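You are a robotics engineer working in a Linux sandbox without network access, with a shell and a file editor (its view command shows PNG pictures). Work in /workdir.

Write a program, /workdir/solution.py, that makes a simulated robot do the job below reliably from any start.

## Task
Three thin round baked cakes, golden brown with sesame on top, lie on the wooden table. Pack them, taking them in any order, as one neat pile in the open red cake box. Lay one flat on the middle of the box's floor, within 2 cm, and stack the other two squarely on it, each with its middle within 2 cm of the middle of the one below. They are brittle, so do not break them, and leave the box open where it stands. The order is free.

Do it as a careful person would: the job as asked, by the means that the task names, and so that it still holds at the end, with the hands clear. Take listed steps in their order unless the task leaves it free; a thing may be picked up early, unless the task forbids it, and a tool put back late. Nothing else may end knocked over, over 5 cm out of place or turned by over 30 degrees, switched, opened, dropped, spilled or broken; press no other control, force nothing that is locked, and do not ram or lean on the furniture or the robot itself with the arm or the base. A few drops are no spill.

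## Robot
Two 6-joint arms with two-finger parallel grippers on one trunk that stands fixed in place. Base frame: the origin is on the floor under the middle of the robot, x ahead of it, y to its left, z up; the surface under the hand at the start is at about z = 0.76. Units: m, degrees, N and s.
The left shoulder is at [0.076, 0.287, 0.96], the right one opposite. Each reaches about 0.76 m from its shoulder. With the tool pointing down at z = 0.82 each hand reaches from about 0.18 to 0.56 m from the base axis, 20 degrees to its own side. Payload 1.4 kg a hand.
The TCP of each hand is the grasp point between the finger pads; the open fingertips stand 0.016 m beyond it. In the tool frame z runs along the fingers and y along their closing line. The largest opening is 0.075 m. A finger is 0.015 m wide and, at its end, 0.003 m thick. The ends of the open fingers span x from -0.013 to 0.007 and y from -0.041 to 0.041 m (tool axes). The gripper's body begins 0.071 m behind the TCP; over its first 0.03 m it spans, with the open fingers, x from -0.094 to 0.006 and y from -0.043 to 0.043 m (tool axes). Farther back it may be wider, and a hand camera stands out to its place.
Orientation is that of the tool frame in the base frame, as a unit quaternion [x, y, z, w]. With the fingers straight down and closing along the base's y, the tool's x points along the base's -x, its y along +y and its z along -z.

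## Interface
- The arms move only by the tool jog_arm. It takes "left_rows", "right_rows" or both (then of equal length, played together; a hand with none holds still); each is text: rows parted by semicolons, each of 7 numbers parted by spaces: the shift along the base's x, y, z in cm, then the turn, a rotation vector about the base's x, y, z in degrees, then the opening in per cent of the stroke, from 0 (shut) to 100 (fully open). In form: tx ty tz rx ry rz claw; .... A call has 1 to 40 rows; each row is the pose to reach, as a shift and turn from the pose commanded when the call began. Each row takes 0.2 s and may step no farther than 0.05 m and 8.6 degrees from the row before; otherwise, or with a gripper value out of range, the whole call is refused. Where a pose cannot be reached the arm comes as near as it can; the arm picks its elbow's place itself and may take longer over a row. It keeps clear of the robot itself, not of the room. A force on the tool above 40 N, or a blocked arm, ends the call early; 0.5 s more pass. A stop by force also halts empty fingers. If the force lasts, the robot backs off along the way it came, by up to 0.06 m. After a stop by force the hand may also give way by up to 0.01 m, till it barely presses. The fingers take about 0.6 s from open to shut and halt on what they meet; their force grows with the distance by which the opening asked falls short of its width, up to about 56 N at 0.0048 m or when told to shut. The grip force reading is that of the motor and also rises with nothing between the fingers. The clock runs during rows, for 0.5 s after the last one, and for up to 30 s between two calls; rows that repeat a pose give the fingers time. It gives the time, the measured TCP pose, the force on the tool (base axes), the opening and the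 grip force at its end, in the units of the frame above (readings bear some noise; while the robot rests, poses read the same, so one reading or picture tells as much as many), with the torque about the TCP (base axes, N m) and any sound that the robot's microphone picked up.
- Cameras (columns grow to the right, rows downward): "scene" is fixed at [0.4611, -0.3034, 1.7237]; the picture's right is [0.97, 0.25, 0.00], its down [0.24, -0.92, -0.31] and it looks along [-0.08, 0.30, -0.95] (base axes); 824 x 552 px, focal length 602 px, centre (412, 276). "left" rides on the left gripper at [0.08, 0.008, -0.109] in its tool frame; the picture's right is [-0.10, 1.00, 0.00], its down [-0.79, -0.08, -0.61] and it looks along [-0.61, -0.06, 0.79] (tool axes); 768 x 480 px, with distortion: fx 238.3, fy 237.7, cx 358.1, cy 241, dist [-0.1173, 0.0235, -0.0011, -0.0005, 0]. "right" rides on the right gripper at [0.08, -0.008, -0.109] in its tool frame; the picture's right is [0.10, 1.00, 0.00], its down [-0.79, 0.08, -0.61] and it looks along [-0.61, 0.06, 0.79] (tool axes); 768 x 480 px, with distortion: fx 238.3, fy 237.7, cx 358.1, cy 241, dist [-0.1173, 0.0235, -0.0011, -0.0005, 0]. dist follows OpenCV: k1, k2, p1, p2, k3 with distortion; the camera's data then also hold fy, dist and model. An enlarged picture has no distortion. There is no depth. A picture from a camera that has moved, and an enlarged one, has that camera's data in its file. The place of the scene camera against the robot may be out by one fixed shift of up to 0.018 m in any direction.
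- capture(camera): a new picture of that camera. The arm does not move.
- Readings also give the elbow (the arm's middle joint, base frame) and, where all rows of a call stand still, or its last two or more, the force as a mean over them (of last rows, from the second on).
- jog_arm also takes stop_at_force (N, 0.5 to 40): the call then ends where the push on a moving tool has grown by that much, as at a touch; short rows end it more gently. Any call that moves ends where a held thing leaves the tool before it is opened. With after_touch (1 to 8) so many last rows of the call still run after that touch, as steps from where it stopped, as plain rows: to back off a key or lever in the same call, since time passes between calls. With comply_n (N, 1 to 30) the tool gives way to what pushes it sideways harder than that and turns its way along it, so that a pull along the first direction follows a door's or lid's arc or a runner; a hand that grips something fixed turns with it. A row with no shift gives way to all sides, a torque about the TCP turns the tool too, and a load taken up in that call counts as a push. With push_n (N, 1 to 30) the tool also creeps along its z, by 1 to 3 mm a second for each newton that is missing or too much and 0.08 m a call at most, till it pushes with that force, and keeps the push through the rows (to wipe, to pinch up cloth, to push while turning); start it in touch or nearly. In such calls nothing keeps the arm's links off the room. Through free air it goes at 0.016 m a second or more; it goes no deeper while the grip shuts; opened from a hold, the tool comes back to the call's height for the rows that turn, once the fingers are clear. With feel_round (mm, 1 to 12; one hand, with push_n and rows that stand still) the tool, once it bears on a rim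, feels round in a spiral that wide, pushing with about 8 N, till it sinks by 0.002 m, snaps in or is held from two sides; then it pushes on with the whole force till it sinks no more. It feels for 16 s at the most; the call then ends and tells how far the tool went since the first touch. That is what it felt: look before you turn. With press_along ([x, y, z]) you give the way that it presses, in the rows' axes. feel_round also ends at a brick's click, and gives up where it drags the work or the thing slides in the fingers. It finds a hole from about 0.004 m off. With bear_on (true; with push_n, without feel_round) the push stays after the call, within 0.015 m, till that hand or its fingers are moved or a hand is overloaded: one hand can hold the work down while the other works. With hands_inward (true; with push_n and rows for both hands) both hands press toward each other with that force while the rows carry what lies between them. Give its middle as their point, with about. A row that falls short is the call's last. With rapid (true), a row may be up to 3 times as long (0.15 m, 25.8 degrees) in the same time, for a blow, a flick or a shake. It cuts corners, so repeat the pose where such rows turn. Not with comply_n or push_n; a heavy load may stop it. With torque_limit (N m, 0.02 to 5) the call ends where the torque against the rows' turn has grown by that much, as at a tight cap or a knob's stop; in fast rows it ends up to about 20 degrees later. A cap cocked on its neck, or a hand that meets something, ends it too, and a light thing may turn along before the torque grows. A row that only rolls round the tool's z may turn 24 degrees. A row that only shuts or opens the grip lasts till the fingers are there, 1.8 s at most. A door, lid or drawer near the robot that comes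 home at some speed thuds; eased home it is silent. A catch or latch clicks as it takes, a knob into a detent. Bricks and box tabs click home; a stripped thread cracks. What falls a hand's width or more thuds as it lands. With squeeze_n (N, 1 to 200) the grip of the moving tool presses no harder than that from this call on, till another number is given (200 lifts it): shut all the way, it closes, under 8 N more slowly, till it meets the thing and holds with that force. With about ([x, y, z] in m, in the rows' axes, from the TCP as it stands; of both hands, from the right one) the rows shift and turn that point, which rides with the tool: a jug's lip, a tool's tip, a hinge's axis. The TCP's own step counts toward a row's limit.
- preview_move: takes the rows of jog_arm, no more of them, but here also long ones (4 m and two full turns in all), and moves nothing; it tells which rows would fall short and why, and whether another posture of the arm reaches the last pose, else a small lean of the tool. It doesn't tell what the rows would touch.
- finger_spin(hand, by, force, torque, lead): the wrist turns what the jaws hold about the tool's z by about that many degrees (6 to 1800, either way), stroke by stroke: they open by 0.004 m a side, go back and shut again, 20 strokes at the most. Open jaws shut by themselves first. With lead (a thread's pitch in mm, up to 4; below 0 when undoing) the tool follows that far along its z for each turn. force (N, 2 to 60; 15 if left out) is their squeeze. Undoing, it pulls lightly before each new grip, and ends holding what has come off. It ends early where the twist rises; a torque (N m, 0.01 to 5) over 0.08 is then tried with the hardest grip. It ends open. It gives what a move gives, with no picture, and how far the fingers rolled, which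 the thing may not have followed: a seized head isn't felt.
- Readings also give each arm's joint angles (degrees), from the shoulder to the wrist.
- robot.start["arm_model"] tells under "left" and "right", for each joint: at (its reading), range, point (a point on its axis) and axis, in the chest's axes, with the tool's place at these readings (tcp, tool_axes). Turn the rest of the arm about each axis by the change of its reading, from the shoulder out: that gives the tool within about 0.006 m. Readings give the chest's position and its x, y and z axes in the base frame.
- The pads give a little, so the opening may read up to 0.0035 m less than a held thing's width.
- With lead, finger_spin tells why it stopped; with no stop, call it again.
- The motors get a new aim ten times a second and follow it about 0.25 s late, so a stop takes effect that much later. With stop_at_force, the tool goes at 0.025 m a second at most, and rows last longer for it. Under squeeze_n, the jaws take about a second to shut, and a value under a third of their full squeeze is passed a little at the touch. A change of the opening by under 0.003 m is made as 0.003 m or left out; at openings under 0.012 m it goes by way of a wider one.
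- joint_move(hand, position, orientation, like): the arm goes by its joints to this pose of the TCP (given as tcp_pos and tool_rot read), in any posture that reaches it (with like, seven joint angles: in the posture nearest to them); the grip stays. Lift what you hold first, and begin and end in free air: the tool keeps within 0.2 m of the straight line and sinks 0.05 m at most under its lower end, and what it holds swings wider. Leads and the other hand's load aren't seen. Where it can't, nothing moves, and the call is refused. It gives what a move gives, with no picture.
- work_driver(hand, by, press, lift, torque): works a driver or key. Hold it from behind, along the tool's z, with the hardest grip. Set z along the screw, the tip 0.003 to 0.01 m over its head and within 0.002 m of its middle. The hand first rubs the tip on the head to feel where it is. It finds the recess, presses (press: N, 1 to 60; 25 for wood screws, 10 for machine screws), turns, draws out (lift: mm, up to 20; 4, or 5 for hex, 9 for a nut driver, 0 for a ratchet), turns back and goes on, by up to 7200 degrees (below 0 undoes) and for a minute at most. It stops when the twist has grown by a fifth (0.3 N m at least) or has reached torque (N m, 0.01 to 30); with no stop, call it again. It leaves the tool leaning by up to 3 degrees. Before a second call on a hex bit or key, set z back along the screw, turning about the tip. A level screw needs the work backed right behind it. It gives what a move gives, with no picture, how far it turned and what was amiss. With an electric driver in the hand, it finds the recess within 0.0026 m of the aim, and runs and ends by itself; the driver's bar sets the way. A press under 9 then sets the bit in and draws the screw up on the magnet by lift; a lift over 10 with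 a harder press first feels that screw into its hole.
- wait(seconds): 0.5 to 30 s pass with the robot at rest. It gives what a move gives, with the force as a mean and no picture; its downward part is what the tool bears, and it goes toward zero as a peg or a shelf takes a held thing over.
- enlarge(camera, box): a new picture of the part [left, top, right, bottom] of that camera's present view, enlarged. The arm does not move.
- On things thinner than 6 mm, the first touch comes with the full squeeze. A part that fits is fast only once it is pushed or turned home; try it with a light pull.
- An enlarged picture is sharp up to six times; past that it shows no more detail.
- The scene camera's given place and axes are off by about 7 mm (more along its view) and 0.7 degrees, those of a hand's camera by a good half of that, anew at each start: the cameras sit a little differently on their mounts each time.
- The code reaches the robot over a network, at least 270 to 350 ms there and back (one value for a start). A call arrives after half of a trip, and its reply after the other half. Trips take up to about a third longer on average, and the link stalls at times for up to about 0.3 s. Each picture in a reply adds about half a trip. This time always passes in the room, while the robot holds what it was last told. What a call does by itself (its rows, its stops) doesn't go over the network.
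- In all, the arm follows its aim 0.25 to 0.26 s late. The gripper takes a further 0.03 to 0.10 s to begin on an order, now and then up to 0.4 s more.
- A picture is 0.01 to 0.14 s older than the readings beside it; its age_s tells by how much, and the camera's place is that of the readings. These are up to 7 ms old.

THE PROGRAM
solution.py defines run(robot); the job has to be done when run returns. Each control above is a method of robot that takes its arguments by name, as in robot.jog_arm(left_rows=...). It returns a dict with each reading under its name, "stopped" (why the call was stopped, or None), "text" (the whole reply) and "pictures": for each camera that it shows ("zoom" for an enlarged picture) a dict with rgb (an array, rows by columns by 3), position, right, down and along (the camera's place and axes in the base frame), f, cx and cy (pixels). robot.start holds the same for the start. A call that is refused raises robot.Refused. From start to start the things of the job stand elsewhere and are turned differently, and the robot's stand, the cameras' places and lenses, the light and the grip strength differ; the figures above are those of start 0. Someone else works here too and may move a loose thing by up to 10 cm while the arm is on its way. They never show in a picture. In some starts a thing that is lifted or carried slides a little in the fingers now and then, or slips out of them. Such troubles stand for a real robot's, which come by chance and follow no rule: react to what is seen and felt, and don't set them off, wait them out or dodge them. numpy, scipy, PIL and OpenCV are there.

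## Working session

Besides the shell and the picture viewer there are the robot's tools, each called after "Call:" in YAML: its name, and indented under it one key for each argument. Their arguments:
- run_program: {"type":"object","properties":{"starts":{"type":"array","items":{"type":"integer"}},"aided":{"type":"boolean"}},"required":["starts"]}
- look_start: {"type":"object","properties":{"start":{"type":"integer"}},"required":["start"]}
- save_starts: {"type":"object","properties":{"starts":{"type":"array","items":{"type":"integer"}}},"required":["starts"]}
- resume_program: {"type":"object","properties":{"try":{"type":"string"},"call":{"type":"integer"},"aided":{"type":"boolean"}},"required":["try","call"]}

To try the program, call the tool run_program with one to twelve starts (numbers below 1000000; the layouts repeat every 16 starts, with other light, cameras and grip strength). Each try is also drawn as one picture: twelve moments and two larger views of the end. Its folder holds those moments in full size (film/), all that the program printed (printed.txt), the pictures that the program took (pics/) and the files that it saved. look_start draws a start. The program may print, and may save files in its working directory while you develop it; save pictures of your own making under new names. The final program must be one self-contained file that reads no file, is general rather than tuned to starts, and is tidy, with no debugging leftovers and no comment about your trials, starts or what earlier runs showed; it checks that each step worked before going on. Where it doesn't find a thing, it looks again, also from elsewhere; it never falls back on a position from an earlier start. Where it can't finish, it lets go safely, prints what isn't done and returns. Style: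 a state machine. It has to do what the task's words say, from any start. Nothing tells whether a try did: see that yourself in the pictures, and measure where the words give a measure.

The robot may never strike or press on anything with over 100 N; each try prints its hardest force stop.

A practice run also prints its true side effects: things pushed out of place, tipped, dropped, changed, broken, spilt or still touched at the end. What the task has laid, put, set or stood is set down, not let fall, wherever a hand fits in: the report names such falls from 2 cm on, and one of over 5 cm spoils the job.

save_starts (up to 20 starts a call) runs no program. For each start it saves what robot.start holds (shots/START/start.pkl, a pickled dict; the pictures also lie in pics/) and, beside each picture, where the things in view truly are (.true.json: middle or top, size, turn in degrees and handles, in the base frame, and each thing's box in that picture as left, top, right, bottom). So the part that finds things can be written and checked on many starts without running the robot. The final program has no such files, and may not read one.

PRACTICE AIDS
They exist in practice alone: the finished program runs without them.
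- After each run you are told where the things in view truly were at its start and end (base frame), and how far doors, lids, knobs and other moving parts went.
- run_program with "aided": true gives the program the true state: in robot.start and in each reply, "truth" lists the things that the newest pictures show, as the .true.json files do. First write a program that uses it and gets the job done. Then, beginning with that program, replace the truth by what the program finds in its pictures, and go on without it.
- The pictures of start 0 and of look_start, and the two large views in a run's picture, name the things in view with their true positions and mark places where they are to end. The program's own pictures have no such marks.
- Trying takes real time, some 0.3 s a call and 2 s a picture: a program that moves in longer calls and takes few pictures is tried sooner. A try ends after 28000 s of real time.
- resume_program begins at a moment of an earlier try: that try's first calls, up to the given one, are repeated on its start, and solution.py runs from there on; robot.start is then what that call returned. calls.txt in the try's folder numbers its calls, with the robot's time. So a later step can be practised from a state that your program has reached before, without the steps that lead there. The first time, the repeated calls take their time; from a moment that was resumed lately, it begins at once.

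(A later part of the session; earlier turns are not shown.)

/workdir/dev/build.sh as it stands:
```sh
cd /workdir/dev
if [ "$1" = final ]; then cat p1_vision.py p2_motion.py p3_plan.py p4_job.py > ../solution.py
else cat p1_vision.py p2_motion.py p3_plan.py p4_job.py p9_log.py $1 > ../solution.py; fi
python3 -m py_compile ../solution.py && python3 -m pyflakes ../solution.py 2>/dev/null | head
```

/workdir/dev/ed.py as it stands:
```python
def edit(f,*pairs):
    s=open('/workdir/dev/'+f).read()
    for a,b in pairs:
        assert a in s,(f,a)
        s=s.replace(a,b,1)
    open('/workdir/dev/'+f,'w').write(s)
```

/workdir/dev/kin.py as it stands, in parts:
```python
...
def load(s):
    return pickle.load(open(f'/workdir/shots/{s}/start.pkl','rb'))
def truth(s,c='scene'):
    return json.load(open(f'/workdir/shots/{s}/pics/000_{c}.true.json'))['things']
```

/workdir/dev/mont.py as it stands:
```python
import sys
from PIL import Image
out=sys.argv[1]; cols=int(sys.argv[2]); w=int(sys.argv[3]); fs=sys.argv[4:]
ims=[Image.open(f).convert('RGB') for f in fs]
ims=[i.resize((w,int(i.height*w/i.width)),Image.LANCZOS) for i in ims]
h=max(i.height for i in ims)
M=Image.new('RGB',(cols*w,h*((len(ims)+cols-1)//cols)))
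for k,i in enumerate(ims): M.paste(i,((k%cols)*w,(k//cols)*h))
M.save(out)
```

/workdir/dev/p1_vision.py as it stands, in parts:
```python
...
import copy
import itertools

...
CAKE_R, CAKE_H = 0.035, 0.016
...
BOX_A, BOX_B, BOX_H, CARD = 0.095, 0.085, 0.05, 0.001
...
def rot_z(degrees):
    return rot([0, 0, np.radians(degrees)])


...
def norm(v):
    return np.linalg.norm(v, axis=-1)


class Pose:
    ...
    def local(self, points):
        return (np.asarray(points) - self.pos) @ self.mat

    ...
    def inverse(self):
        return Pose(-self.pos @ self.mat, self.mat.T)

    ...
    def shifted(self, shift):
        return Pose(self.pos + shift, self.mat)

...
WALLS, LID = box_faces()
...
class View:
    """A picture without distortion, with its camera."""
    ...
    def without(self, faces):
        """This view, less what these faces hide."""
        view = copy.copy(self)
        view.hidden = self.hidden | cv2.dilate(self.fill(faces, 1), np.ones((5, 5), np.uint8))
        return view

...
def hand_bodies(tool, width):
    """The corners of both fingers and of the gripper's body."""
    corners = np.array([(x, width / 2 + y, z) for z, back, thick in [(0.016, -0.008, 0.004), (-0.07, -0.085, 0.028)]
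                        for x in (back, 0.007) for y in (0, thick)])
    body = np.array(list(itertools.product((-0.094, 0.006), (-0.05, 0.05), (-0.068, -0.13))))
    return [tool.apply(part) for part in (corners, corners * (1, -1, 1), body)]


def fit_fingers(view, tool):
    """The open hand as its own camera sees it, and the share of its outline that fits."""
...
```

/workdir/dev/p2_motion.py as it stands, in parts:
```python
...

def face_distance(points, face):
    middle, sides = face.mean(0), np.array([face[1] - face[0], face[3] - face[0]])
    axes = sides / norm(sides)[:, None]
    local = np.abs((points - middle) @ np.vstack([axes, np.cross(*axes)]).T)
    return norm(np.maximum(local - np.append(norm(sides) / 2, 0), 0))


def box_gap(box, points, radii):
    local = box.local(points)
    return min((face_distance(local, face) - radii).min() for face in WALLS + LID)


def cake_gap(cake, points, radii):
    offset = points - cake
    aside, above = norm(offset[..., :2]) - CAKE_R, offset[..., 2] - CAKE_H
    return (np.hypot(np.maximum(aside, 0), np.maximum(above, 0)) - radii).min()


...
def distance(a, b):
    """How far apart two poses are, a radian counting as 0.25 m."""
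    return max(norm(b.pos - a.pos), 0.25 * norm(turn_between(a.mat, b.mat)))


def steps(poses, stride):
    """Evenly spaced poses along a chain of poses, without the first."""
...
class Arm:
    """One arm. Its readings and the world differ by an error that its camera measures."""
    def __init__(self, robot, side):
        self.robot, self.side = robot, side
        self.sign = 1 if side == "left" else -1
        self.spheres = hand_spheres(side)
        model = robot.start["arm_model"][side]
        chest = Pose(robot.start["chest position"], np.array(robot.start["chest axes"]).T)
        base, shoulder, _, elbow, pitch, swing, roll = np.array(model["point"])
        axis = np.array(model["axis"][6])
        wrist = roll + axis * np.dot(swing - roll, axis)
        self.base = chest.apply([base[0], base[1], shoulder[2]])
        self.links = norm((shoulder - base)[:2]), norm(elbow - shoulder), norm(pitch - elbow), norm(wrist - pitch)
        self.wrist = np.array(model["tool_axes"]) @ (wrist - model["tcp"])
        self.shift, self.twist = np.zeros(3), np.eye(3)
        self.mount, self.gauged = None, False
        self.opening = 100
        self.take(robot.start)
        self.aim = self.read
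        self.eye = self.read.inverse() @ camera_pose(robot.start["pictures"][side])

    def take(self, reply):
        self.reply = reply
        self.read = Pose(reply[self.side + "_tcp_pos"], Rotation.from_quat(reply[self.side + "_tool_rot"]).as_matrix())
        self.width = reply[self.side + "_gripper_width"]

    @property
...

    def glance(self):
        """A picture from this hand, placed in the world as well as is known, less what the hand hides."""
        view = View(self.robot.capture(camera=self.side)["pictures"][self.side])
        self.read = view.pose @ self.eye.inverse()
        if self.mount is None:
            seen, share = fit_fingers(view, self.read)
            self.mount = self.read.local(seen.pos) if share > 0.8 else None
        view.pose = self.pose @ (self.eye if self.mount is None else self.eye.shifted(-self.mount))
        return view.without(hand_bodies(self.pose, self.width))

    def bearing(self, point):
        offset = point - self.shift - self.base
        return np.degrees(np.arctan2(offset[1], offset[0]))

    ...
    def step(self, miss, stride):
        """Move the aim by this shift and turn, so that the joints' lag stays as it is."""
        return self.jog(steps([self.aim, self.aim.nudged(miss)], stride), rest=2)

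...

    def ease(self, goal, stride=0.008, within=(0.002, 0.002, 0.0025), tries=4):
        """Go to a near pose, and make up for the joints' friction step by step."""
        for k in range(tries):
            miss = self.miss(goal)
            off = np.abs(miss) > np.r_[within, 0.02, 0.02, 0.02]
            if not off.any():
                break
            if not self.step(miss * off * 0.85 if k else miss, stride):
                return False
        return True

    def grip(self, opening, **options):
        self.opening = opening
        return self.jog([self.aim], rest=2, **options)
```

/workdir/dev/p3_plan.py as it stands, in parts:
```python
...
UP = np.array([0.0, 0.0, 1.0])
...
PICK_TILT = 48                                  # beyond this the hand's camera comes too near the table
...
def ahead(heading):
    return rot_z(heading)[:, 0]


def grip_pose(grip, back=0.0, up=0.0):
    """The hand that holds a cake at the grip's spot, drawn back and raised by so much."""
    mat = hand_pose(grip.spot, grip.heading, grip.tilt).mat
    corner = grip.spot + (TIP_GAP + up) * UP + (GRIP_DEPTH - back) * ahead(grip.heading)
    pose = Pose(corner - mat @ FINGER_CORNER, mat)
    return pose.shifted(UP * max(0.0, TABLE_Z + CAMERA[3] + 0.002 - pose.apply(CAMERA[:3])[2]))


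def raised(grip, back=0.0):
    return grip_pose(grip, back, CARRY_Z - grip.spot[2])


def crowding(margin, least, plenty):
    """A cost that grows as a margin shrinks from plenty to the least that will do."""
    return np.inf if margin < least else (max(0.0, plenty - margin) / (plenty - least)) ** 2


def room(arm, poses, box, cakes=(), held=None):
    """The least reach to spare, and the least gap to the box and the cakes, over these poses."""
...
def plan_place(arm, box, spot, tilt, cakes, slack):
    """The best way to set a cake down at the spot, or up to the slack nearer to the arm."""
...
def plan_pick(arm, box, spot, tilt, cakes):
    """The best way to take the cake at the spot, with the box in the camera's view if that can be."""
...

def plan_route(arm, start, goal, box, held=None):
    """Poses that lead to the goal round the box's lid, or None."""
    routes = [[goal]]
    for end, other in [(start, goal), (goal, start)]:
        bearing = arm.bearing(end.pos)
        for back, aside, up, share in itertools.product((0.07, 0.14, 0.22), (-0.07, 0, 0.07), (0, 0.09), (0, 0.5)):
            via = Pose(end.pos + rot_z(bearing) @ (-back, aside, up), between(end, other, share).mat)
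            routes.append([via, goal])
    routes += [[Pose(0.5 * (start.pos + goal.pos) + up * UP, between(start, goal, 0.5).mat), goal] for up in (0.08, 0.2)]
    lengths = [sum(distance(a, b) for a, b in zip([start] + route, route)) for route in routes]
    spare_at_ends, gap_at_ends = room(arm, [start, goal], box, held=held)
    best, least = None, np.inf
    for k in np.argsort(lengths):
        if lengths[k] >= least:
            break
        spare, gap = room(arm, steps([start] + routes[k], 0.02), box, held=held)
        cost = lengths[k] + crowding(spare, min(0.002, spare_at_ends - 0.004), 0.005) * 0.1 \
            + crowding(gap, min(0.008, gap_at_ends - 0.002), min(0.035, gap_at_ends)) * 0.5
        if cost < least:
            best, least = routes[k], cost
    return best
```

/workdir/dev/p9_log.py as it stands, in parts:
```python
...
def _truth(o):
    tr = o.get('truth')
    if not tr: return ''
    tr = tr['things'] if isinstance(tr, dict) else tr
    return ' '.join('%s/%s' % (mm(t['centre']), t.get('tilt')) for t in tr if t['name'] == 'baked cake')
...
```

```bash
cd /workdir/runs; python3 ../dev/mont.py ../pics/a.png 3 400 011_start0/o020* 011_start0/o022* 011_start0/o023* 011_start0/o025* 011_start0/o026* 011_start0/o027* 011_start12/o007* 011_start12/o011* 011_start12/o012*; sed -n '24,36p;56,60p;80,87p;175,182p;202,209p' 011_start14/log.txt | cut -c1-330
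```

```text
  t27.0 l n1  at [313.2 162.4 777.1] lag [-6.8  5.7  1.3] [0.9 1.1 0.3] F [-5.9, 3.5, 5.3] w 0.0749 0.0  
  t28.4 l n1  at [313.5 162.5 777.1] lag [-9.9  8.2  1.3] [1.8 2.3 0.4] F [-3.0, 1.5, 7.3] w 0.0749 0.1  
  t29.9 l n1  at [313.6 162.1 776.9] lag [-13.   10.3   1.1] [2.1 3.2 0.5] F [-2.9, 3.4, 9.9] w 0.0749 0.0  
    cake [315.6 160.3 760.6] moved [-0.3 -0.1  0.6] lean 0.1 share 0.79 ses 0.144 0.52 o006_straddle.jpg
  t31.9 l n1  at [314.  162.3 776.4] lag [-15.8  13.3  -1.8] [3.1 4.2 0.9] F [-2.1, 1.6, 8.2] w 0.0749 0.0  
  t33.3 l n1  at [314.1 162.5 776.6] lag [-15.7  13.5  -4.2] [3.1 4.2 0.9] F [-1.3, 0.8, 5.9] w 0.0749 0.0  
== grasp
  t35.5 l n1  at [330.9 150.7 782.8] lag [1.1 1.7 2. ] [ 0.1 -0.   0.4] F [-0.5, 0.6, 2.0] w 0.0606 4.7 {'squeeze_n': 4.0} 
  t37.5 l n4  at [325.9 153.5 800.1] lag [-3.9  4.5 -5.7] [0.3 0.8 0.4] F [0.6, 0.1, -3.0] w 0.0606 4.9  
   held [26.8 -0.  11.3]
== carry
  t39.1 l n4  at [313.8 160.5 853.7] lag [-3.2  1.  -5.7] [0.2 0.7 0. ] F [-2.3, 1.8, -3.5] w 0.0606 4.5  
  t42.5 l n13 FAIL at [425.9  67.2 862.3] lag [-94.9  59.5   2.9] [-0.7 -0.5 -0. ] F [3.0, -2.3, 1.0] w 0.0378 0.1  ['stopped in row 8 (left hand): the held thing left the tool; the commanded pose is now the measured one']
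  t64.9 l n1  at [362.3 114.4 777.4] lag [-1.8 -0.4  1.5] [-0.4  0.  -0.1] F [-3.6, 1.9, 1.6] w 0.075 0.0  
    cake [363.6 114.  760.7] moved [-0.5  0.6  0.7] lean 0.0 share 0.61 ses 0.130 0.54 o011_straddle.jpg
== grasp
  t67.8 l n1  at [363.8 115.1 776.9] lag [-0.3  0.3  1.7] [-0.1  0.1  0.1] F [-1.6, 0.5, 1.5] w 0.0678 6.7 {'squeeze_n': 4.0} 
  t70.9 l n4 FAIL at [361.2 117.  795.4] lag [-2.9  2.2 -4.8] [0.4 0.9 0.2] F [0.2, -0.3, 1.0] w 0.0477 0.1  ['stopped in row 6 (left hand): the held thing left the tool; the commanded pose is now the measured one']
  t92.2 l n4  at [358.5 119.8 777.5] lag [ 0.3 -0.4  1.7] [-0.2 -0.5 -0.2] F [-1.8, 2.0, 1.0] w 0.0748 0.1  
    cake [360.5 117.9 759.8] moved [ 0.2  0.1 -0.2] lean 0.0 share 0.63 ses 0.128 0.54 o016_straddle.jpg
== grasp
  t95.2 l n1  at [359.1 119.4 777.5] lag [ 0.9 -0.8  1.6] [-0.3 -0.5 -0.3] F [-3.3, 1.9, 1.4] w 0.0678 7.1 {'squeeze_n': 4.0} 
  t97.3 l n4  at [353.2 122.9 794.6] lag [-5.   2.7 -6.3] [ 0.7  0.9 -0.2] F [0.4, 0.7, -2.6] w 0.0678 7.0  
   held [ 7.  -0.  16.2]
== carry
  t99.2 l n4 FAIL at [358.3 120.2 854.7] lag [-2.2  2.3 -4.6] [ 0.4  0.4 -0.2] F [0.7, 0.6, -2.2] w 0.0546 0.0  ['stopped in row 4 (left hand): the held thing left the tool; the commanded pose is now the measured one']
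  t193.1 l n1  at [ 372.  -211.4  777.2] lag [-0.2 -2.6  7.5] [-0.6 -0.5 -0. ] F [-4.2, 7.7, 1.7] w 0.075 0.1  
    cake [ 375.2 -213.7  760.2] moved [0.1 0.5 0.2] lean 0.0 share 0.92 ses 0.103 0.46 o036_straddle.jpg
== grasp
  t195.6 l n1  at [ 371.9 -211.1  777. ] lag [-0.3 -2.3  7.5] [-0.6 -0.5 -0. ] F [-1.6, 3.2, 0.9] w 0.0672 7.7 {'squeeze_n': 4.0} 
  t197.7 l n4  at [ 368.6 -204.8  778.7] lag [ -3.6   4.  -15.8] [ 1.3  0.5 -0.1] F [0.4, -1.0, -3.4] w 0.0672 7.7  
   held [ 7.7  0.  15.8]
== carry
  t200.5 l n5 FAIL at [ 372.  -210.1  846. ] lag [ -1.5   1.3 -12.7] [0.7 0.6 0.1] F [0.7, -1.3, 1.2] w 0.0484 0.1  ['stopped in row 5 (left hand): the held thing left the tool; the commanded pose is now the measured one']
  t228.6 l n1  at [ 369.6 -207.   777.1] lag [3.1 0.4 6.7] [-0.3 -0.6  0.7] F [-1.9, 3.6, -0.1] w 0.0748 0.1  
    cake [ 370.  -208.6  760.3] moved [-0.3  0.1  0.3] lean 0.1 share 0.98 ses 0.128 0.48 o041_straddle.jpg
== grasp
  t231.3 l n1  at [ 369.4 -206.9  776.7] lag [2.9 0.5 6.6] [-0.  -0.5  0.8] F [-1.0, 1.4, 1.9] w 0.0678 7.1 {'squeeze_n': 4.0} 
  t233.3 l n4  at [ 364.9 -201.   780.6] lag [ -1.6   6.4 -14.5] [1.9 0.7 0.6] F [-0.6, 0.8, -2.8] w 0.0678 7.3  
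   held [ 7.9 -0.  14.8]
== carry
  t235.1 l n5  at [ 368.2 -202.8  842.7] lag [ -1.1   4.6 -16.4] [1.9 1.  0. ] F [4.5, -6.7, -3.1] w 0.0678 6.8  
```

View /workdir/pics/a.png

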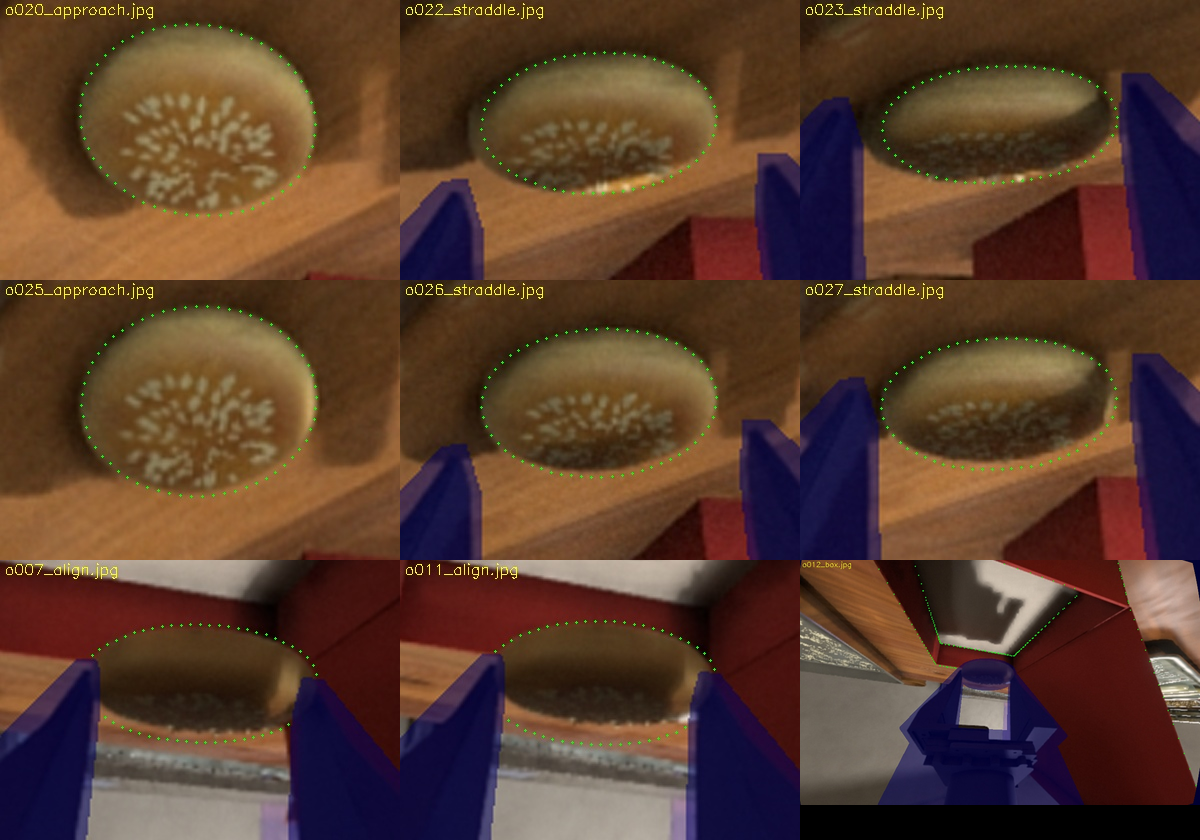

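```bash
cd /workdir/runs/011_start14; grep -E 'loose|bearings' log.txt | sed 's/.*mount//; s/array//g' | cut -c1-200; sed -n '128,145p;208,210p;235,243p' log.txt | cut -c1-260; ls; sed -n '1,3p' calls.txt | cut -c1-200
```

```text
   box (([519.4,   8.5, 760. ]), 145) loose [([319.7, -55.9, 760. ]), ([ 371.7, -211.4,  760. ]), ([319.3, 161.7, 760. ])] pile []
 [ 5.1 -1.1 -2.2] [334. 160. 768.]/0 [336. -57. 768.]/0 [ 389. -212.  768.]/0
 [ 5.1 -1.1 -2.2] [334. 160. 768.]/0 [336. -57. 768.]/0 [ 389. -212.  768.]/0
   box (([519.4,   8.5, 760. ]), 145) loose [([365.4, 113.8, 760. ]), ([ 371.8, -211.4,  760. ]), ([319.9, -55.9, 760. ])] pile []
 [ 5.1 -1.1 -2.2] [380. 113. 768.]/0 [336. -57. 768.]/0 [ 389. -212.  768.]/0
   box (([519.4,   8.5, 760. ]), 145) loose [([361. , 116.7, 760. ]), ([ 371.8, -211.4,  760. ]), ([319.8, -55.9, 760. ])] pile []
 [ 5.1 -1.1 -2.2] [376. 115. 768.]/0 [336. -57. 768.]/0 [ 389. -212.  768.]/0
   box (([519.4,   8.5, 760. ]), 145) loose [([357.1, 119.4, 760. ]), ([319.8, -55.9, 760. ]), ([ 371.7, -211.4,  760. ])] pile []
 [ 5.1 -1.1 -2.2] [372. 118. 768.]/0 [336. -57. 768.]/0 [ 389. -212.  768.]/0
   box (([519.4,   8.5, 760. ]), 145) loose [([397.4, 208.4, 760. ]), ([ 371.8, -211.4,  760. ]), ([319.8, -55.9, 760. ])] pile []
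 [ 5.1 -1.1 -2.2] [412. 207. 768.]/0 [336. -57. 768.]/0 [ 389. -212.  768.]/0
 [ 5.1 -1.1 -2.2] [531.  16. 850.]/0 [336. -57. 768.]/0 [ 389. -212.  768.]/0
 [ 5.1 -1.1 -2.2] [536.   8. 849.]/0 [336. -57. 768.]/0 [ 389. -212.  768.]/0
 [ 5.1 -1.1 -2.2] [536.   6. 770.]/0 [336. -57. 768.]/0 [ 389. -212.  768.]/0
   box (([519.4,   8.5, 760. ]), 145) loose [([ 371.7, -211.4,  760. ]), ([319.8, -55.9, 760. ])] pile [([519.7,   6.5, 761. ])]
 [ 5.1 -1.1 -2.2] [536.   6. 770.]/0 [336. -57. 768.]/0 [ 389. -212.  768.]/0
   box (([519.4,   8.5, 760. ]), 145) loose [([ 368.8, -206. ,  760. ]), ([319.8, -55.9, 760. ])] pile [([519.7,   6.5, 761. ])]
 [ 5.1 -1.1 -2.2] [536.   6. 770.]/0 [336. -57. 768.]/0 [ 386. -207.  768.]/0
   box (([519.4,   8.5, 760. ]), 145) loose [([ 365.8, -203. ,  760. ]), ([319.8, -55.9, 760. ])] pile [([519.7,   6.5, 761. ])]
 [ 5.1 -1.1 -2.2] [536.   6. 770.]/0 [336. -57. 768.]/0 [ 383. -204.  768.]/0
   box (([519.4,   8.5, 760. ]), 145) loose [([ 365.8, -203. ,  760. ]), ([319.8, -55.9, 760. ])] pile [([519.7,   6.5, 761. ])]
  t141.6 l n1  at [401.3 209.3 777.5] lag [0.1 0.2 2.3] [-0.3 -0.1  0.4] F [-1.5, 0.4, 1.1] w 0.0746 0.1  
  t143.0 l n1  at [400.7 208.4 777. ] lag [ 2.2 -0.7  1.8] [-0.4 -0.2  0.2] F [2.6, -0.1, 0.1] w 0.0746 0.1  
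== grasp
  t145.4 l n1  at [401.  209.1 776.9] lag [2.5 0.  1.7] [-0.2 -0.6  0.2] F [-0.2, -0.6, 0.8] w 0.0676 6.3 {'squeeze_n': 4.0} 
  t147.3 l n4  at [393.  211.1 793. ] lag [-5.5  2.  -7.2] [0.3 1.1 0.1] F [0.6, -0.5, -3.0] w 0.0676 6.2  
   held [11.1 -0.  13. ]
== carry
  t149.0 l n4  at [395.4 211.1 851.6] lag [-2.7  1.7 -7.8] [ 0.4  1.  -0.1] F [2.1, -0.9, -4.3] w 0.0676 6.3  
  t152.2 l n12  at [518.6  11.1 861.1] lag [-0.9  2.6  1.7] [-0.1  0.  -0.2] F [-10.2, 7.1, -1.1] w 0.0676 6.8  
== align
    cake [516.6  13.3 845. ] moved [0.4 0.7 0.4] lean 2.4 share 0.59 ses 0.138 0.52 o026_align.jpg
    box share 1.00 hand moves [-0.8  3.5 -3.3] [0.1 0.6 0. ] o027_box.jpg
    bearings True shift [-15.2   6.1  -6. ] twist [ 0.1  1.5 -1.1] mount [ 5.1 -1.1 -2.2] [531.  16. 850.]/0 [336. -57. 768.]/0 [ 389. -212.  768.]/0
  t154.2 l n1  at [523.1   6.1 858.1] lag [0.9 2.3 2.1] [-0.1  0.2 -0.1] F [0.4, 0.2, -0.3] w 0.0676 5.6  
    cake [519.9   8.7 842.1] moved [-0.7  0.3  0.4] lean 1.8 share 0.61 ses 0.137 0.53 o028_align.jpg
    box share 1.00 hand moves [ 0.1 -0.  -0.3] [-0.1  0.1 -0. ] o029_box.jpg
    bearings True shift [-15.1   6.   -6.3] twist [ 0.   1.6 -1.1] mount [ 5.1 -1.1 -2.2] [536.   8. 849.]/0 [336. -57. 768.]/0 [ 389. -212.  768.]/0
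   held [11.5  0.7 11.9]
== carry
  t235.1 l n5  at [ 368.2 -202.8  842.7] lag [ -1.1   4.6 -16.4] [1.9 1.  0. ] F [4.5, -6.7, -3.1] w 0.0678 6.8  
== withdraw
    cake [ 368.2 -204.1  759.9] moved [-1.  -0.2 -0.1] lean 0.1 share 0.97 ses 0.125 0.47 o046_straddle.jpg
  t272.1 l n1  at [ 367.  -202.1  777.4] lag [ 0.6 -0.2  3.2] [-0.  -0.3 -0.2] F [-3.9, 5.6, 1.3] w 0.075 0.0  
== grasp
  t274.4 l n1  at [ 368.2 -203.6  778.7] lag [ 1.8 -1.7  4.5] [-0.4 -0.5  0.1] F [0.6, -0.1, 1.7] w 0.0678 6.2 {'squeeze_n': 4.0} 
  t276.4 l n4  at [ 364.7 -197.1  782.9] lag [ -1.7   4.8 -16.3] [ 1.7  0.9 -0. ] F [0.8, -0.6, -3.0] w 0.0678 6.4  
   held [10.5 -0.  15.5]
== carry
  t278.1 l n4  at [ 366.4 -199.2  843.5] lag [ -1.    3.6 -15.6] [ 1.4  1.1 -0.1] F [2.8, -4.6, -2.6] w 0.0678 6.7  
== withdraw
calls.txt
film
film.png
log.txt
o001_box.jpg
o002_box.jpg
o003_approach.jpg
o004_straddle.jpg
o005_straddle.jpg
o006_straddle.jpg
o007_box.jpg
o008_approach.jpg
o009_straddle.jpg
o010_straddle.jpg
o011_straddle.jpg
o012_box.jpg
o013_approach.jpg
o014_straddle.jpg
o015_straddle.jpg
o016_straddle.jpg
o017_box.jpg
o018_approach.jpg
o019_straddle.jpg
o020_box.jpg
o021_approach.jpg
o022_approach.jpg
o023_straddle.jpg
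o024_straddle.jpg
o025_straddle.jpg
o026_align.jpg
o027_box.jpg
o028_align.jpg
o029_box.jpg
o030_box.jpg
o031_inspect.jpg
o032_box.jpg
o033_approach.jpg
o034_straddle.jpg
o035_straddle.jpg
o036_straddle.jpg
o037_box.jpg
o038_approach.jpg
o039_straddle.jpg
o040_straddle.jpg
o041_straddle.jpg
o042_box.jpg
o043_approach.jpg
o044_straddle.jpg
o045_straddle.jpg
o046_straddle.jpg
pics
printed.txt
solution.py
1 3.1 s jog_arm
2 6.0 s jog_arm
3 6.3 s capture
```

View /workdir/runs/011_start14/film.png

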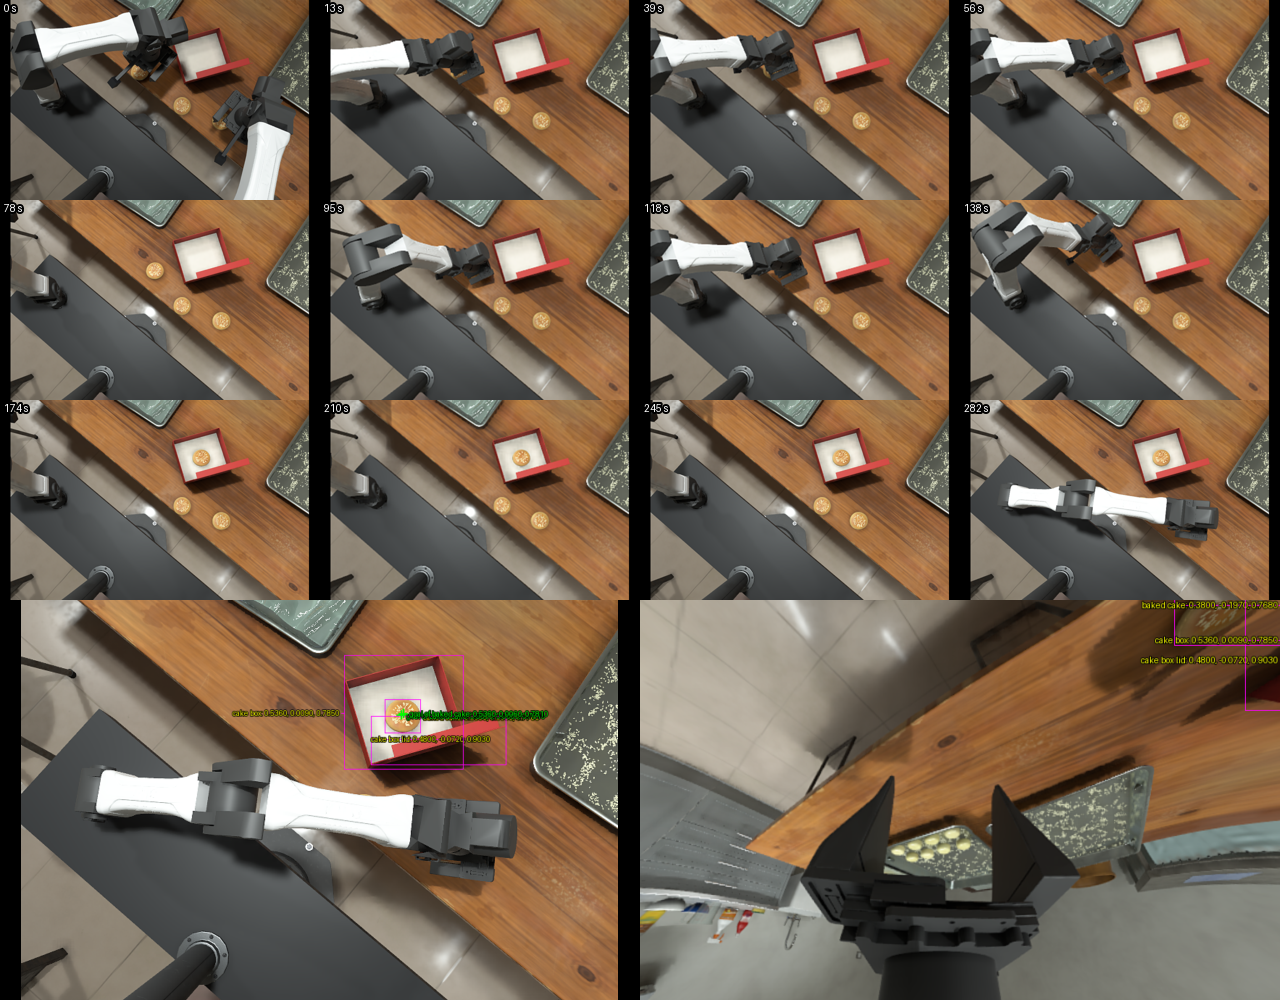

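```bash
cd /workdir/runs/011_start14; awk '$2>62 && $2<72 || $2>90 && $2<100' calls.txt; cd /workdir/dev; cat > e2.py <<'E'


def run(robot):
    def show(tag, o):
        print(tag, o['t'], o['left_tcp_pos'], o['left_gripper_width'], o['left_finger_force'], o['stopped'], _truth(o)[:30])
    show('start', robot.start)
    show('close', robot.jog_arm(left_rows='0 0 0 0 0 0 0;0 0 0 0 0 0 0;0 0 0 0 0 0 0', squeeze_n=6.5))
    for k in range(8):
        o = robot.jog_arm(left_rows='0 0 0.5 0 0 0 0;0 0 1.0 0 0 0 0')
        show('up', o)
        if o['stopped']: break
E
sh build.sh e2.py
```

```text
33 63.5 s jog_arm
34 64.9 s jog_arm
35 65.2 s capture
36 67.8 s jog_arm
37 70.9 s jog_arm
48 92.2 s jog_arm
49 92.6 s capture
50 95.2 s jog_arm
51 97.3 s jog_arm
52 99.2 s jog_arm
```

Call:
resume_program:
  try: "011_start14"
  call: 34
  aided: true

```text
start 14: the program ran to its end; ended at 72 s after 4 calls; force stops 0; side effects: baked was dropped, not set down; baked cake was let fall 8 cm into its place; picture: runs/012_start14/film.png
truly, at the start (base frame, m): baked cake middle [0.334, 0.16, 0.768], turned -28.0 degrees; cake box top [0.536, 0.009, 0.761], turned 146.0 degrees; baked cake middle [0.336, -0.057, 0.768], turned 114.0 degrees; baked cake middle [0.389, -0.212, 0.768], turned -169.0 degrees; cake box lid middle [0.481, -0.072, 0.903], turned to 98.1 degrees (shut 0.0, open 105.0); cake box middle [0.536, 0.009, 0.785], turned 146.0 degrees
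truly, at the end (base frame, m): baked cake middle [0.375, 0.116, 0.768], turned -31.0 degrees; cake box top [0.536, 0.009, 0.761], turned 146.0 degrees; baked cake middle [0.336, -0.057, 0.768], turned 114.0 degrees; baked cake middle [0.389, -0.212, 0.768], turned -169.0 degrees; cake box middle [0.536, 0.009, 0.785], turned 146.0 degrees; cake box lid middle [0.481, -0.072, 0.903], turned to 98.1 degrees (shut 0.0, open 105.0)
truly, parts that move: cake box lid turns from 0 (shut) to 105 (open) degrees: 98.1 at the start, 98.1 to 98.1 on the way, 98.1 at the end
start 64.9 [0.3792, 0.1085, 0.7801] 0.075 0.0 None [380. 113. 768.]/0 [336. -57. 
close 66.7 [0.3804, 0.109, 0.7803] 0.0678 10.2 None [380. 113. 768.]/0 [336. -57. 
up 67.9 [0.3766, 0.1111, 0.7822] 0.0678 10.2 None [376. 116. 769.]/1 [336. -57. 
up 69.2 [0.3761, 0.1111, 0.7914] 0.0678 9.6 None [376. 116. 778.]/1 [336. -57. 
up 71.6 [0.3772, 0.1099, 0.803] 0.049 0.1 stopped in row 2 (left hand): the held thing left the tool; the commanded pose is now the measured one [375. 116. 768.]/0 [336. -57.
```

```bash
cd /workdir/runs/003_start0/pics; cat 022_right.json; echo; cat 023_zoom.json; echo; cd /workdir/dev; cat > t16.py <<'E'
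from p1_vision import *
import json,glob
def pic(path):
    p=json.load(open(path+'.json')); p['rgb']=cv2.imread(path+'.png')[...,::-1].copy(); return p
rows=[]
print(sorted(glob.glob('../runs/011_start0/pics/*left.png'))[8:20])
for f in sorted(glob.glob('../runs/011_start0/pics/*left.png'))[13:17]+sorted(glob.glob('../runs/011_start12/pics/*right.png'))[5:7]:
    v=View(pic(f[:-4])); c=v.centre.astype(int)
    r,g,b=np.moveaxis(cv2.GaussianBlur(v.rgb,(0,0),0.8),-1,0)
    fs=[v.rgb,(np.log(g+5)-2.5)*85,((g-0.55*b)/(r+4)-0.35)/0.35*255,(g-b)/(g+6)*300]
    rows.append(np.hstack([cv2.resize((x if x.ndim==3 else np.dstack([x]*3))[c[1]-100:c[1]+30,c[0]-100:c[0]+100].clip(0,255).astype(np.uint8),None,fx=1.5,fy=1.5) for x in fs]))
cv2.imwrite('../pics/a.png',np.vstack(rows)[...,::-1])
E
python3 t16.py
```

```text
{"position": [0.1896, -0.3185, 0.8472], "right": [-0.0676, 0.9951, -0.0719], "down": [0.1223, 0.0798, 0.9893], "along": [0.9902, 0.0581, -0.127], "f": 238.3, "cx": 358.1, "cy": 241.0, "fy": 237.7, "dist": [-0.1173, 0.0235, -0.0011, -0.0005, 0], "model": "radial", "age_s": 0.013}
{"position": [0.1896, -0.3185, 0.8472], "right": [-0.0676, 0.9951, -0.0719], "down": [0.1223, 0.0798, 0.9893], "along": [0.9902, 0.0581, -0.127], "f": 621.4, "cx": 362.3, "cy": 400.3, "age_s": 0.032}
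['../runs/011_start0/pics/042_left.png', '../runs/011_start0/pics/044_left.png', '../runs/011_start0/pics/047_left.png', '../runs/011_start0/pics/053_left.png', '../runs/011_start0/pics/061_left.png', '../runs/011_start0/pics/070_left.png', '../runs/011_start0/pics/075_left.png', '../runs/011_start0/pics/077_left.png', '../runs/011_start0/pics/079_left.png', '../runs/011_start0/pics/089_left.png', '../runs/011_start0/pics/092_left.png', '../runs/011_start0/pics/094_left.png']
```

View /workdir/pics/a.png

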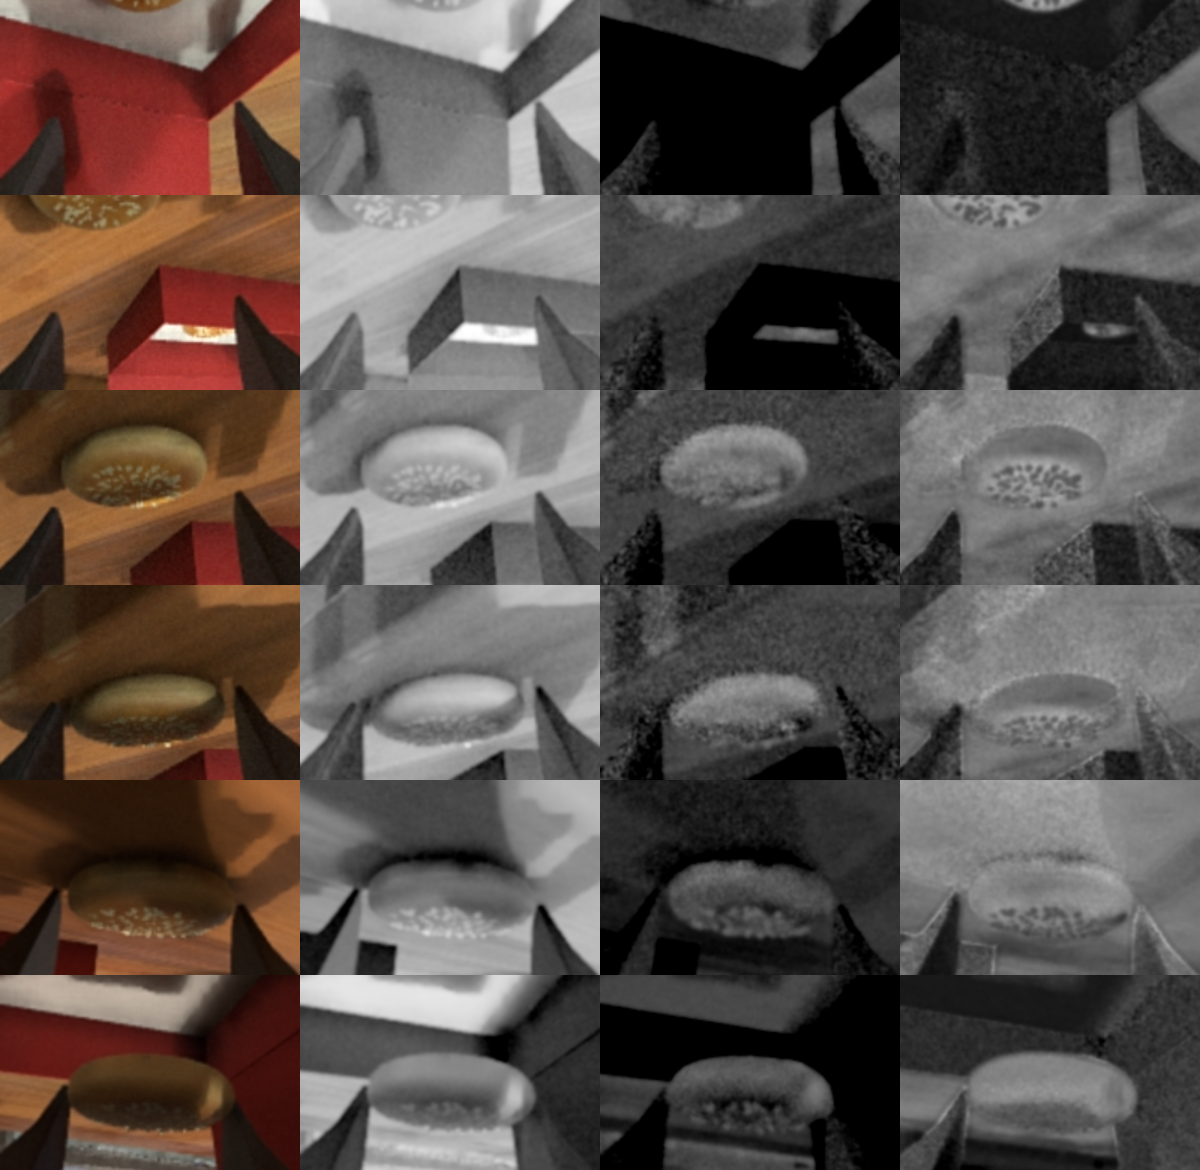

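```bash
cd /workdir/dev; python3 - <<'E'
from ed import edit
s=open('p2_motion.py').read()
i=s.index('def face_distance'); j=s.index('def cake_gap')
s=s[:i]+'''def box_gap(box, points, radii):
    faces = np.array(WALLS + LID)
    sides = faces[:, [1, 3]] - faces[:, :1]
    offset = box.local(points)[:, None] - faces.mean(1)
    share = np.clip(np.einsum("pfx,fsx->pfs", offset, sides) / norm(sides) ** 2, -0.5, 0.5)
    return (norm(offset - np.einsum("pfs,fsx->pfx", share, sides)).min(1) - radii).min()


'''+s[j:]
i=s.index('    def glance'); j=s.index('    def bearing')
s=s[:i]+'''    def glance(self, cake=None):
        """A picture from this hand, placed in the world as well as is known; enlarged round a cake if one is given."""
        if cake is None:
            picture = self.robot.capture(camera=self.side)["pictures"][self.side]
        else:
            x, y, depth = (self.pose @ self.eye).local(cake + (0, 0, CAKE_H / 2))
            lens = self.robot.start["pictures"][self.side]
            size = np.array(lens["rgb"].shape[1::-1])
            half = size * min(0.4, lens["f"] * 0.075 / depth / size[0])
            middle = lens["f"] * np.array([x, y]) / depth * (1 + lens["dist"][0] * min(1, (x * x + y * y) / depth ** 2))
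            middle = np.clip(middle + (lens["cx"], lens["cy"]), half, size - half)
            window = [int(v) for v in np.r_[middle - half, middle + half]]
            picture = self.robot.enlarge(camera=self.side, box=window)["pictures"]["zoom"]
        view = View(picture)
        self.read = view.pose @ self.eye.inverse()
        if not self.gauged and cake is None:
            seen, share = fit_fingers(view, self.read)
            self.mount = self.read.local(seen.pos) if share > 0.8 else self.mount
        view.pose = self.pose @ (self.eye if self.mount is None else self.eye.shifted(-self.mount))
        return view.without(hand_bodies(self.pose, self.width))

'''+s[j:]
i=s.index('    def ease'); j=s.index('    def grip')
s=s[:i]+'''    def ease(self, goal, stride=0.008, within=(0.002, 0.002, 0.0025), tries=4):
        """Go to a near pose, and make up for the joints' friction step by step. False if something is in the way."""
        for k in range(tries):
            miss = self.miss(goal)
            off = np.abs(miss) > np.r_[within, 0.02, 0.02, 0.02]
            if not off.any():
                break
            if not self.step(miss * off * 0.85 if k else miss, stride) or norm((self.aim.pos - self.read.pos)[:2]) > 0.012:
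                return False
        return True

'''+s[j:]
s=s.replace('''        self.mount, self.gauged = None, False
''','''        self.mount, self.gauged, self.error_at_box = None, False, None
''')
s=s.replace('''        self.width = reply[self.side + "_gripper_width"]
''','''        self.width, self.squeeze = reply[self.side + "_gripper_width"], reply[self.side + "_finger_force"]
''')
open('p2_motion.py','w').write(s)

s=open('p3_plan.py').read()
i=s.index('def plan_route')
s=s[:i]+'''def plan_route(arm, start, goal, box, held=None):
    """Poses that lead to the goal round the box's lid: back towards the arm's foot, across and out again. Or None."""
    def stopovers(end, up):
        bearing = arm.bearing(end.pos)
        heading = np.degrees(np.arctan2(end.mat[0, 1], end.mat[1, 1]))
        facing = rot_z(bearing + heading) @ end.mat
        return [Pose(end.pos - back * ahead(bearing) + up * UP, mat)
                for back in (0.0, 0.05, 0.1, 0.16, 0.22, 0.28) for mat in ([end.mat, facing] if back else [end.mat])]

    routes = [[out, into, goal] for up in (0.0, 0.07, 0.2) for out in stopovers(start, up) for into in stopovers(goal, up)]
    fits = functools.lru_cache(None)(lambda pose: room(arm, [pose], box, held=held))
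    spare_at_ends, gap_at_ends = np.minimum(fits(start), fits(goal))
    least_spare, least_gap = min(0.002, spare_at_ends - 0.004), min(0.008, gap_at_ends - 0.002)

    def penalty(spare, gap):
        return 0.1 * crowding(spare, least_spare, 0.005) + 0.4 * crowding(gap, least_gap, min(0.035, gap_at_ends))

    def floor(route):
        length = sum(distance(a, b) for a, b in zip([start] + route, route))
        return length, length + penalty(*np.min([fits(pose) for pose in route], axis=0))

    best, least = None, np.inf
    for (length, bound), route in sorted(zip(map(floor, routes), routes), key=lambda option: option[0][1]):
        if bound >= least - 0.02:
            break
        cost = length + penalty(*room(arm, steps([start] + route, 0.02), box, held=held))
        if cost < least:
            best, least = route, cost
    return best
'''
s=s.replace('''    routes = [[out, into, goal] for up in (0.0, 0.07, 0.2) for out in stopovers(start, up) for into in stopovers(goal, up)]
''','''    routes = [[out, into, goal] for up in (0.0, 0.07, 0.2)
              for out, into in itertools.product(stopovers(start, up), stopovers(goal, up))]
''')
open('p3_plan.py','w').write(s)
edit('p1_vision.py',('import itertools','import functools\nimport itertools'))
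E
cat > t17.py <<'E'
import time
exec(open('p1_vision.py').read()+open('p2_motion.py').read()+open('p3_plan.py').read())
from kin import load,truth
np.set_printoptions(precision=2,suppress=True)
class R: pass
for s in (14,0,2,6,7):
    r=R(); r.start=load(s); tr=truth(s); th=[t for t in tr if t['name']=='cake box' and 'top' in t][0]
    box=Pose([*th['top'][:2],0.76],rot_z(th['yaw'])); cakes=[np.array([*t['centre'][:2],0.76]) for t in tr if t['name']=='baked cake']
    print('start',s)
    for side in ('left','right'):
        a=Arm(r,side)
        for c in cakes:
            o=[]
            for t in range(25,56,5):
                pl=plan_place(a,box,box.pos+(0,0,CARD),t,[],0.01)
                if np.isfinite(pl.cost):
                    g=plan_pick(a,box,c,min(t,PICK_TILT),[]); o.append((pl.cost+g.cost,g,pl))
            if not o: continue
            cost,g,pl=min(o,key=lambda x:x[0])
            if not np.isfinite(cost): continue
            held=grip_pose(g).inverse()@Pose(c); t0=time.time()
            rt=plan_route(a,raised(g),raised(pl),box,held)
            print(' ',side[0],c[:2],g.tilt,'%.1fs'%(time.time()-t0),rt and ([p.pos for p in rt[:2]],1000*np.array(room(a,steps([raised(g)]+rt,0.01),box,held=held))))
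E
python3 t17.py
```

```text
start 14
  l [0.33 0.16] 30 0.1s ([array([0.33, 0.16, 0.86]), array([0.54, 0.01, 0.86])], array([42.48, 30.  ]))
  l [ 0.34 -0.06] 48 0.2s ([array([ 0.3 , -0.01,  0.86]), array([0.39, 0.1 , 0.86])], array([15.4 , 25.19]))
  l [ 0.39 -0.21] 40 0.8s ([array([ 0.27, -0.02,  0.86]), array([0.4 , 0.09, 0.86])], array([18.16, 26.17]))
  r [0.33 0.16] 25 0.1s ([array([0.34, 0.16, 0.86]), array([0.53, 0.01, 0.86])], array([ 3.16, 13.23]))
  r [ 0.34 -0.06] 25 1.5s None
  r [ 0.39 -0.21] 25 1.6s None
start 0
  l [0.35 0.19] 35 0.1s ([array([0.35, 0.19, 0.86]), array([0.58, 0.03, 0.86])], array([36.44, 30.  ]))
  l [0.36 0.08] 35 0.1s ([array([0.36, 0.08, 0.86]), array([0.58, 0.03, 0.86])], array([36.44, 30.  ]))
  r [0.35 0.19] 40 0.1s ([array([0.35, 0.19, 0.86]), array([0.58, 0.03, 0.86])], array([31.52, 30.01]))
  r [0.36 0.08] 40 0.1s ([array([0.35, 0.08, 0.86]), array([0.58, 0.03, 0.86])], array([31.52, 30.  ]))
  r [ 0.36 -0.32] 40 0.1s ([array([ 0.36, -0.32,  0.86]), array([ 0.44, -0.06,  0.86])], array([31.52, 28.13]))
start 2
  r [0.35 0.15] 48 0.1s ([array([0.34, 0.15, 0.86]), array([ 0.52, -0.04,  0.86])], array([ 8.7 , 26.59]))
  r [ 0.42 -0.02] 48 0.1s ([array([ 0.42, -0.02,  0.86]), array([ 0.58, -0.01,  0.86])], array([ 8.7 , 26.57]))
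  r [ 0.43 -0.22] 48 0.1s ([array([ 0.43, -0.22,  0.86]), array([0.66, 0.04, 0.86])], array([ 8.7 , 27.22]))
start 6
  l [0.38 0.1 ] 48 0.1s ([array([0.37, 0.11, 0.86]), array([0.56, 0.02, 0.86])], array([26.54, 26.65]))
  l [ 0.34 -0.1 ] 48 0.1s ([array([ 0.34, -0.09,  0.86]), array([0.51, 0.05, 0.86])], array([26.54, 26.54]))
  l [ 0.34 -0.23] 48 0.2s ([array([ 0.34, -0.22,  0.86]), array([0.51, 0.05, 0.86])], array([26.54, 26.52]))
start 7
  l [0.35 0.1 ] 48 0.1s ([array([0.35, 0.1 , 0.86]), array([0.7 , 0.02, 0.86])], array([ 5.43, 27.2 ]))
  l [ 0.33 -0.04] 48 0.1s ([array([ 0.32, -0.03,  0.86]), array([0.65, 0.04, 0.86])], array([ 5.43, 26.79]))
  l [ 0.37 -0.14] 48 0.1s ([array([ 0.37, -0.13,  0.86]), array([0.6 , 0.06, 0.86])], array([ 5.43, 26.69]))
```

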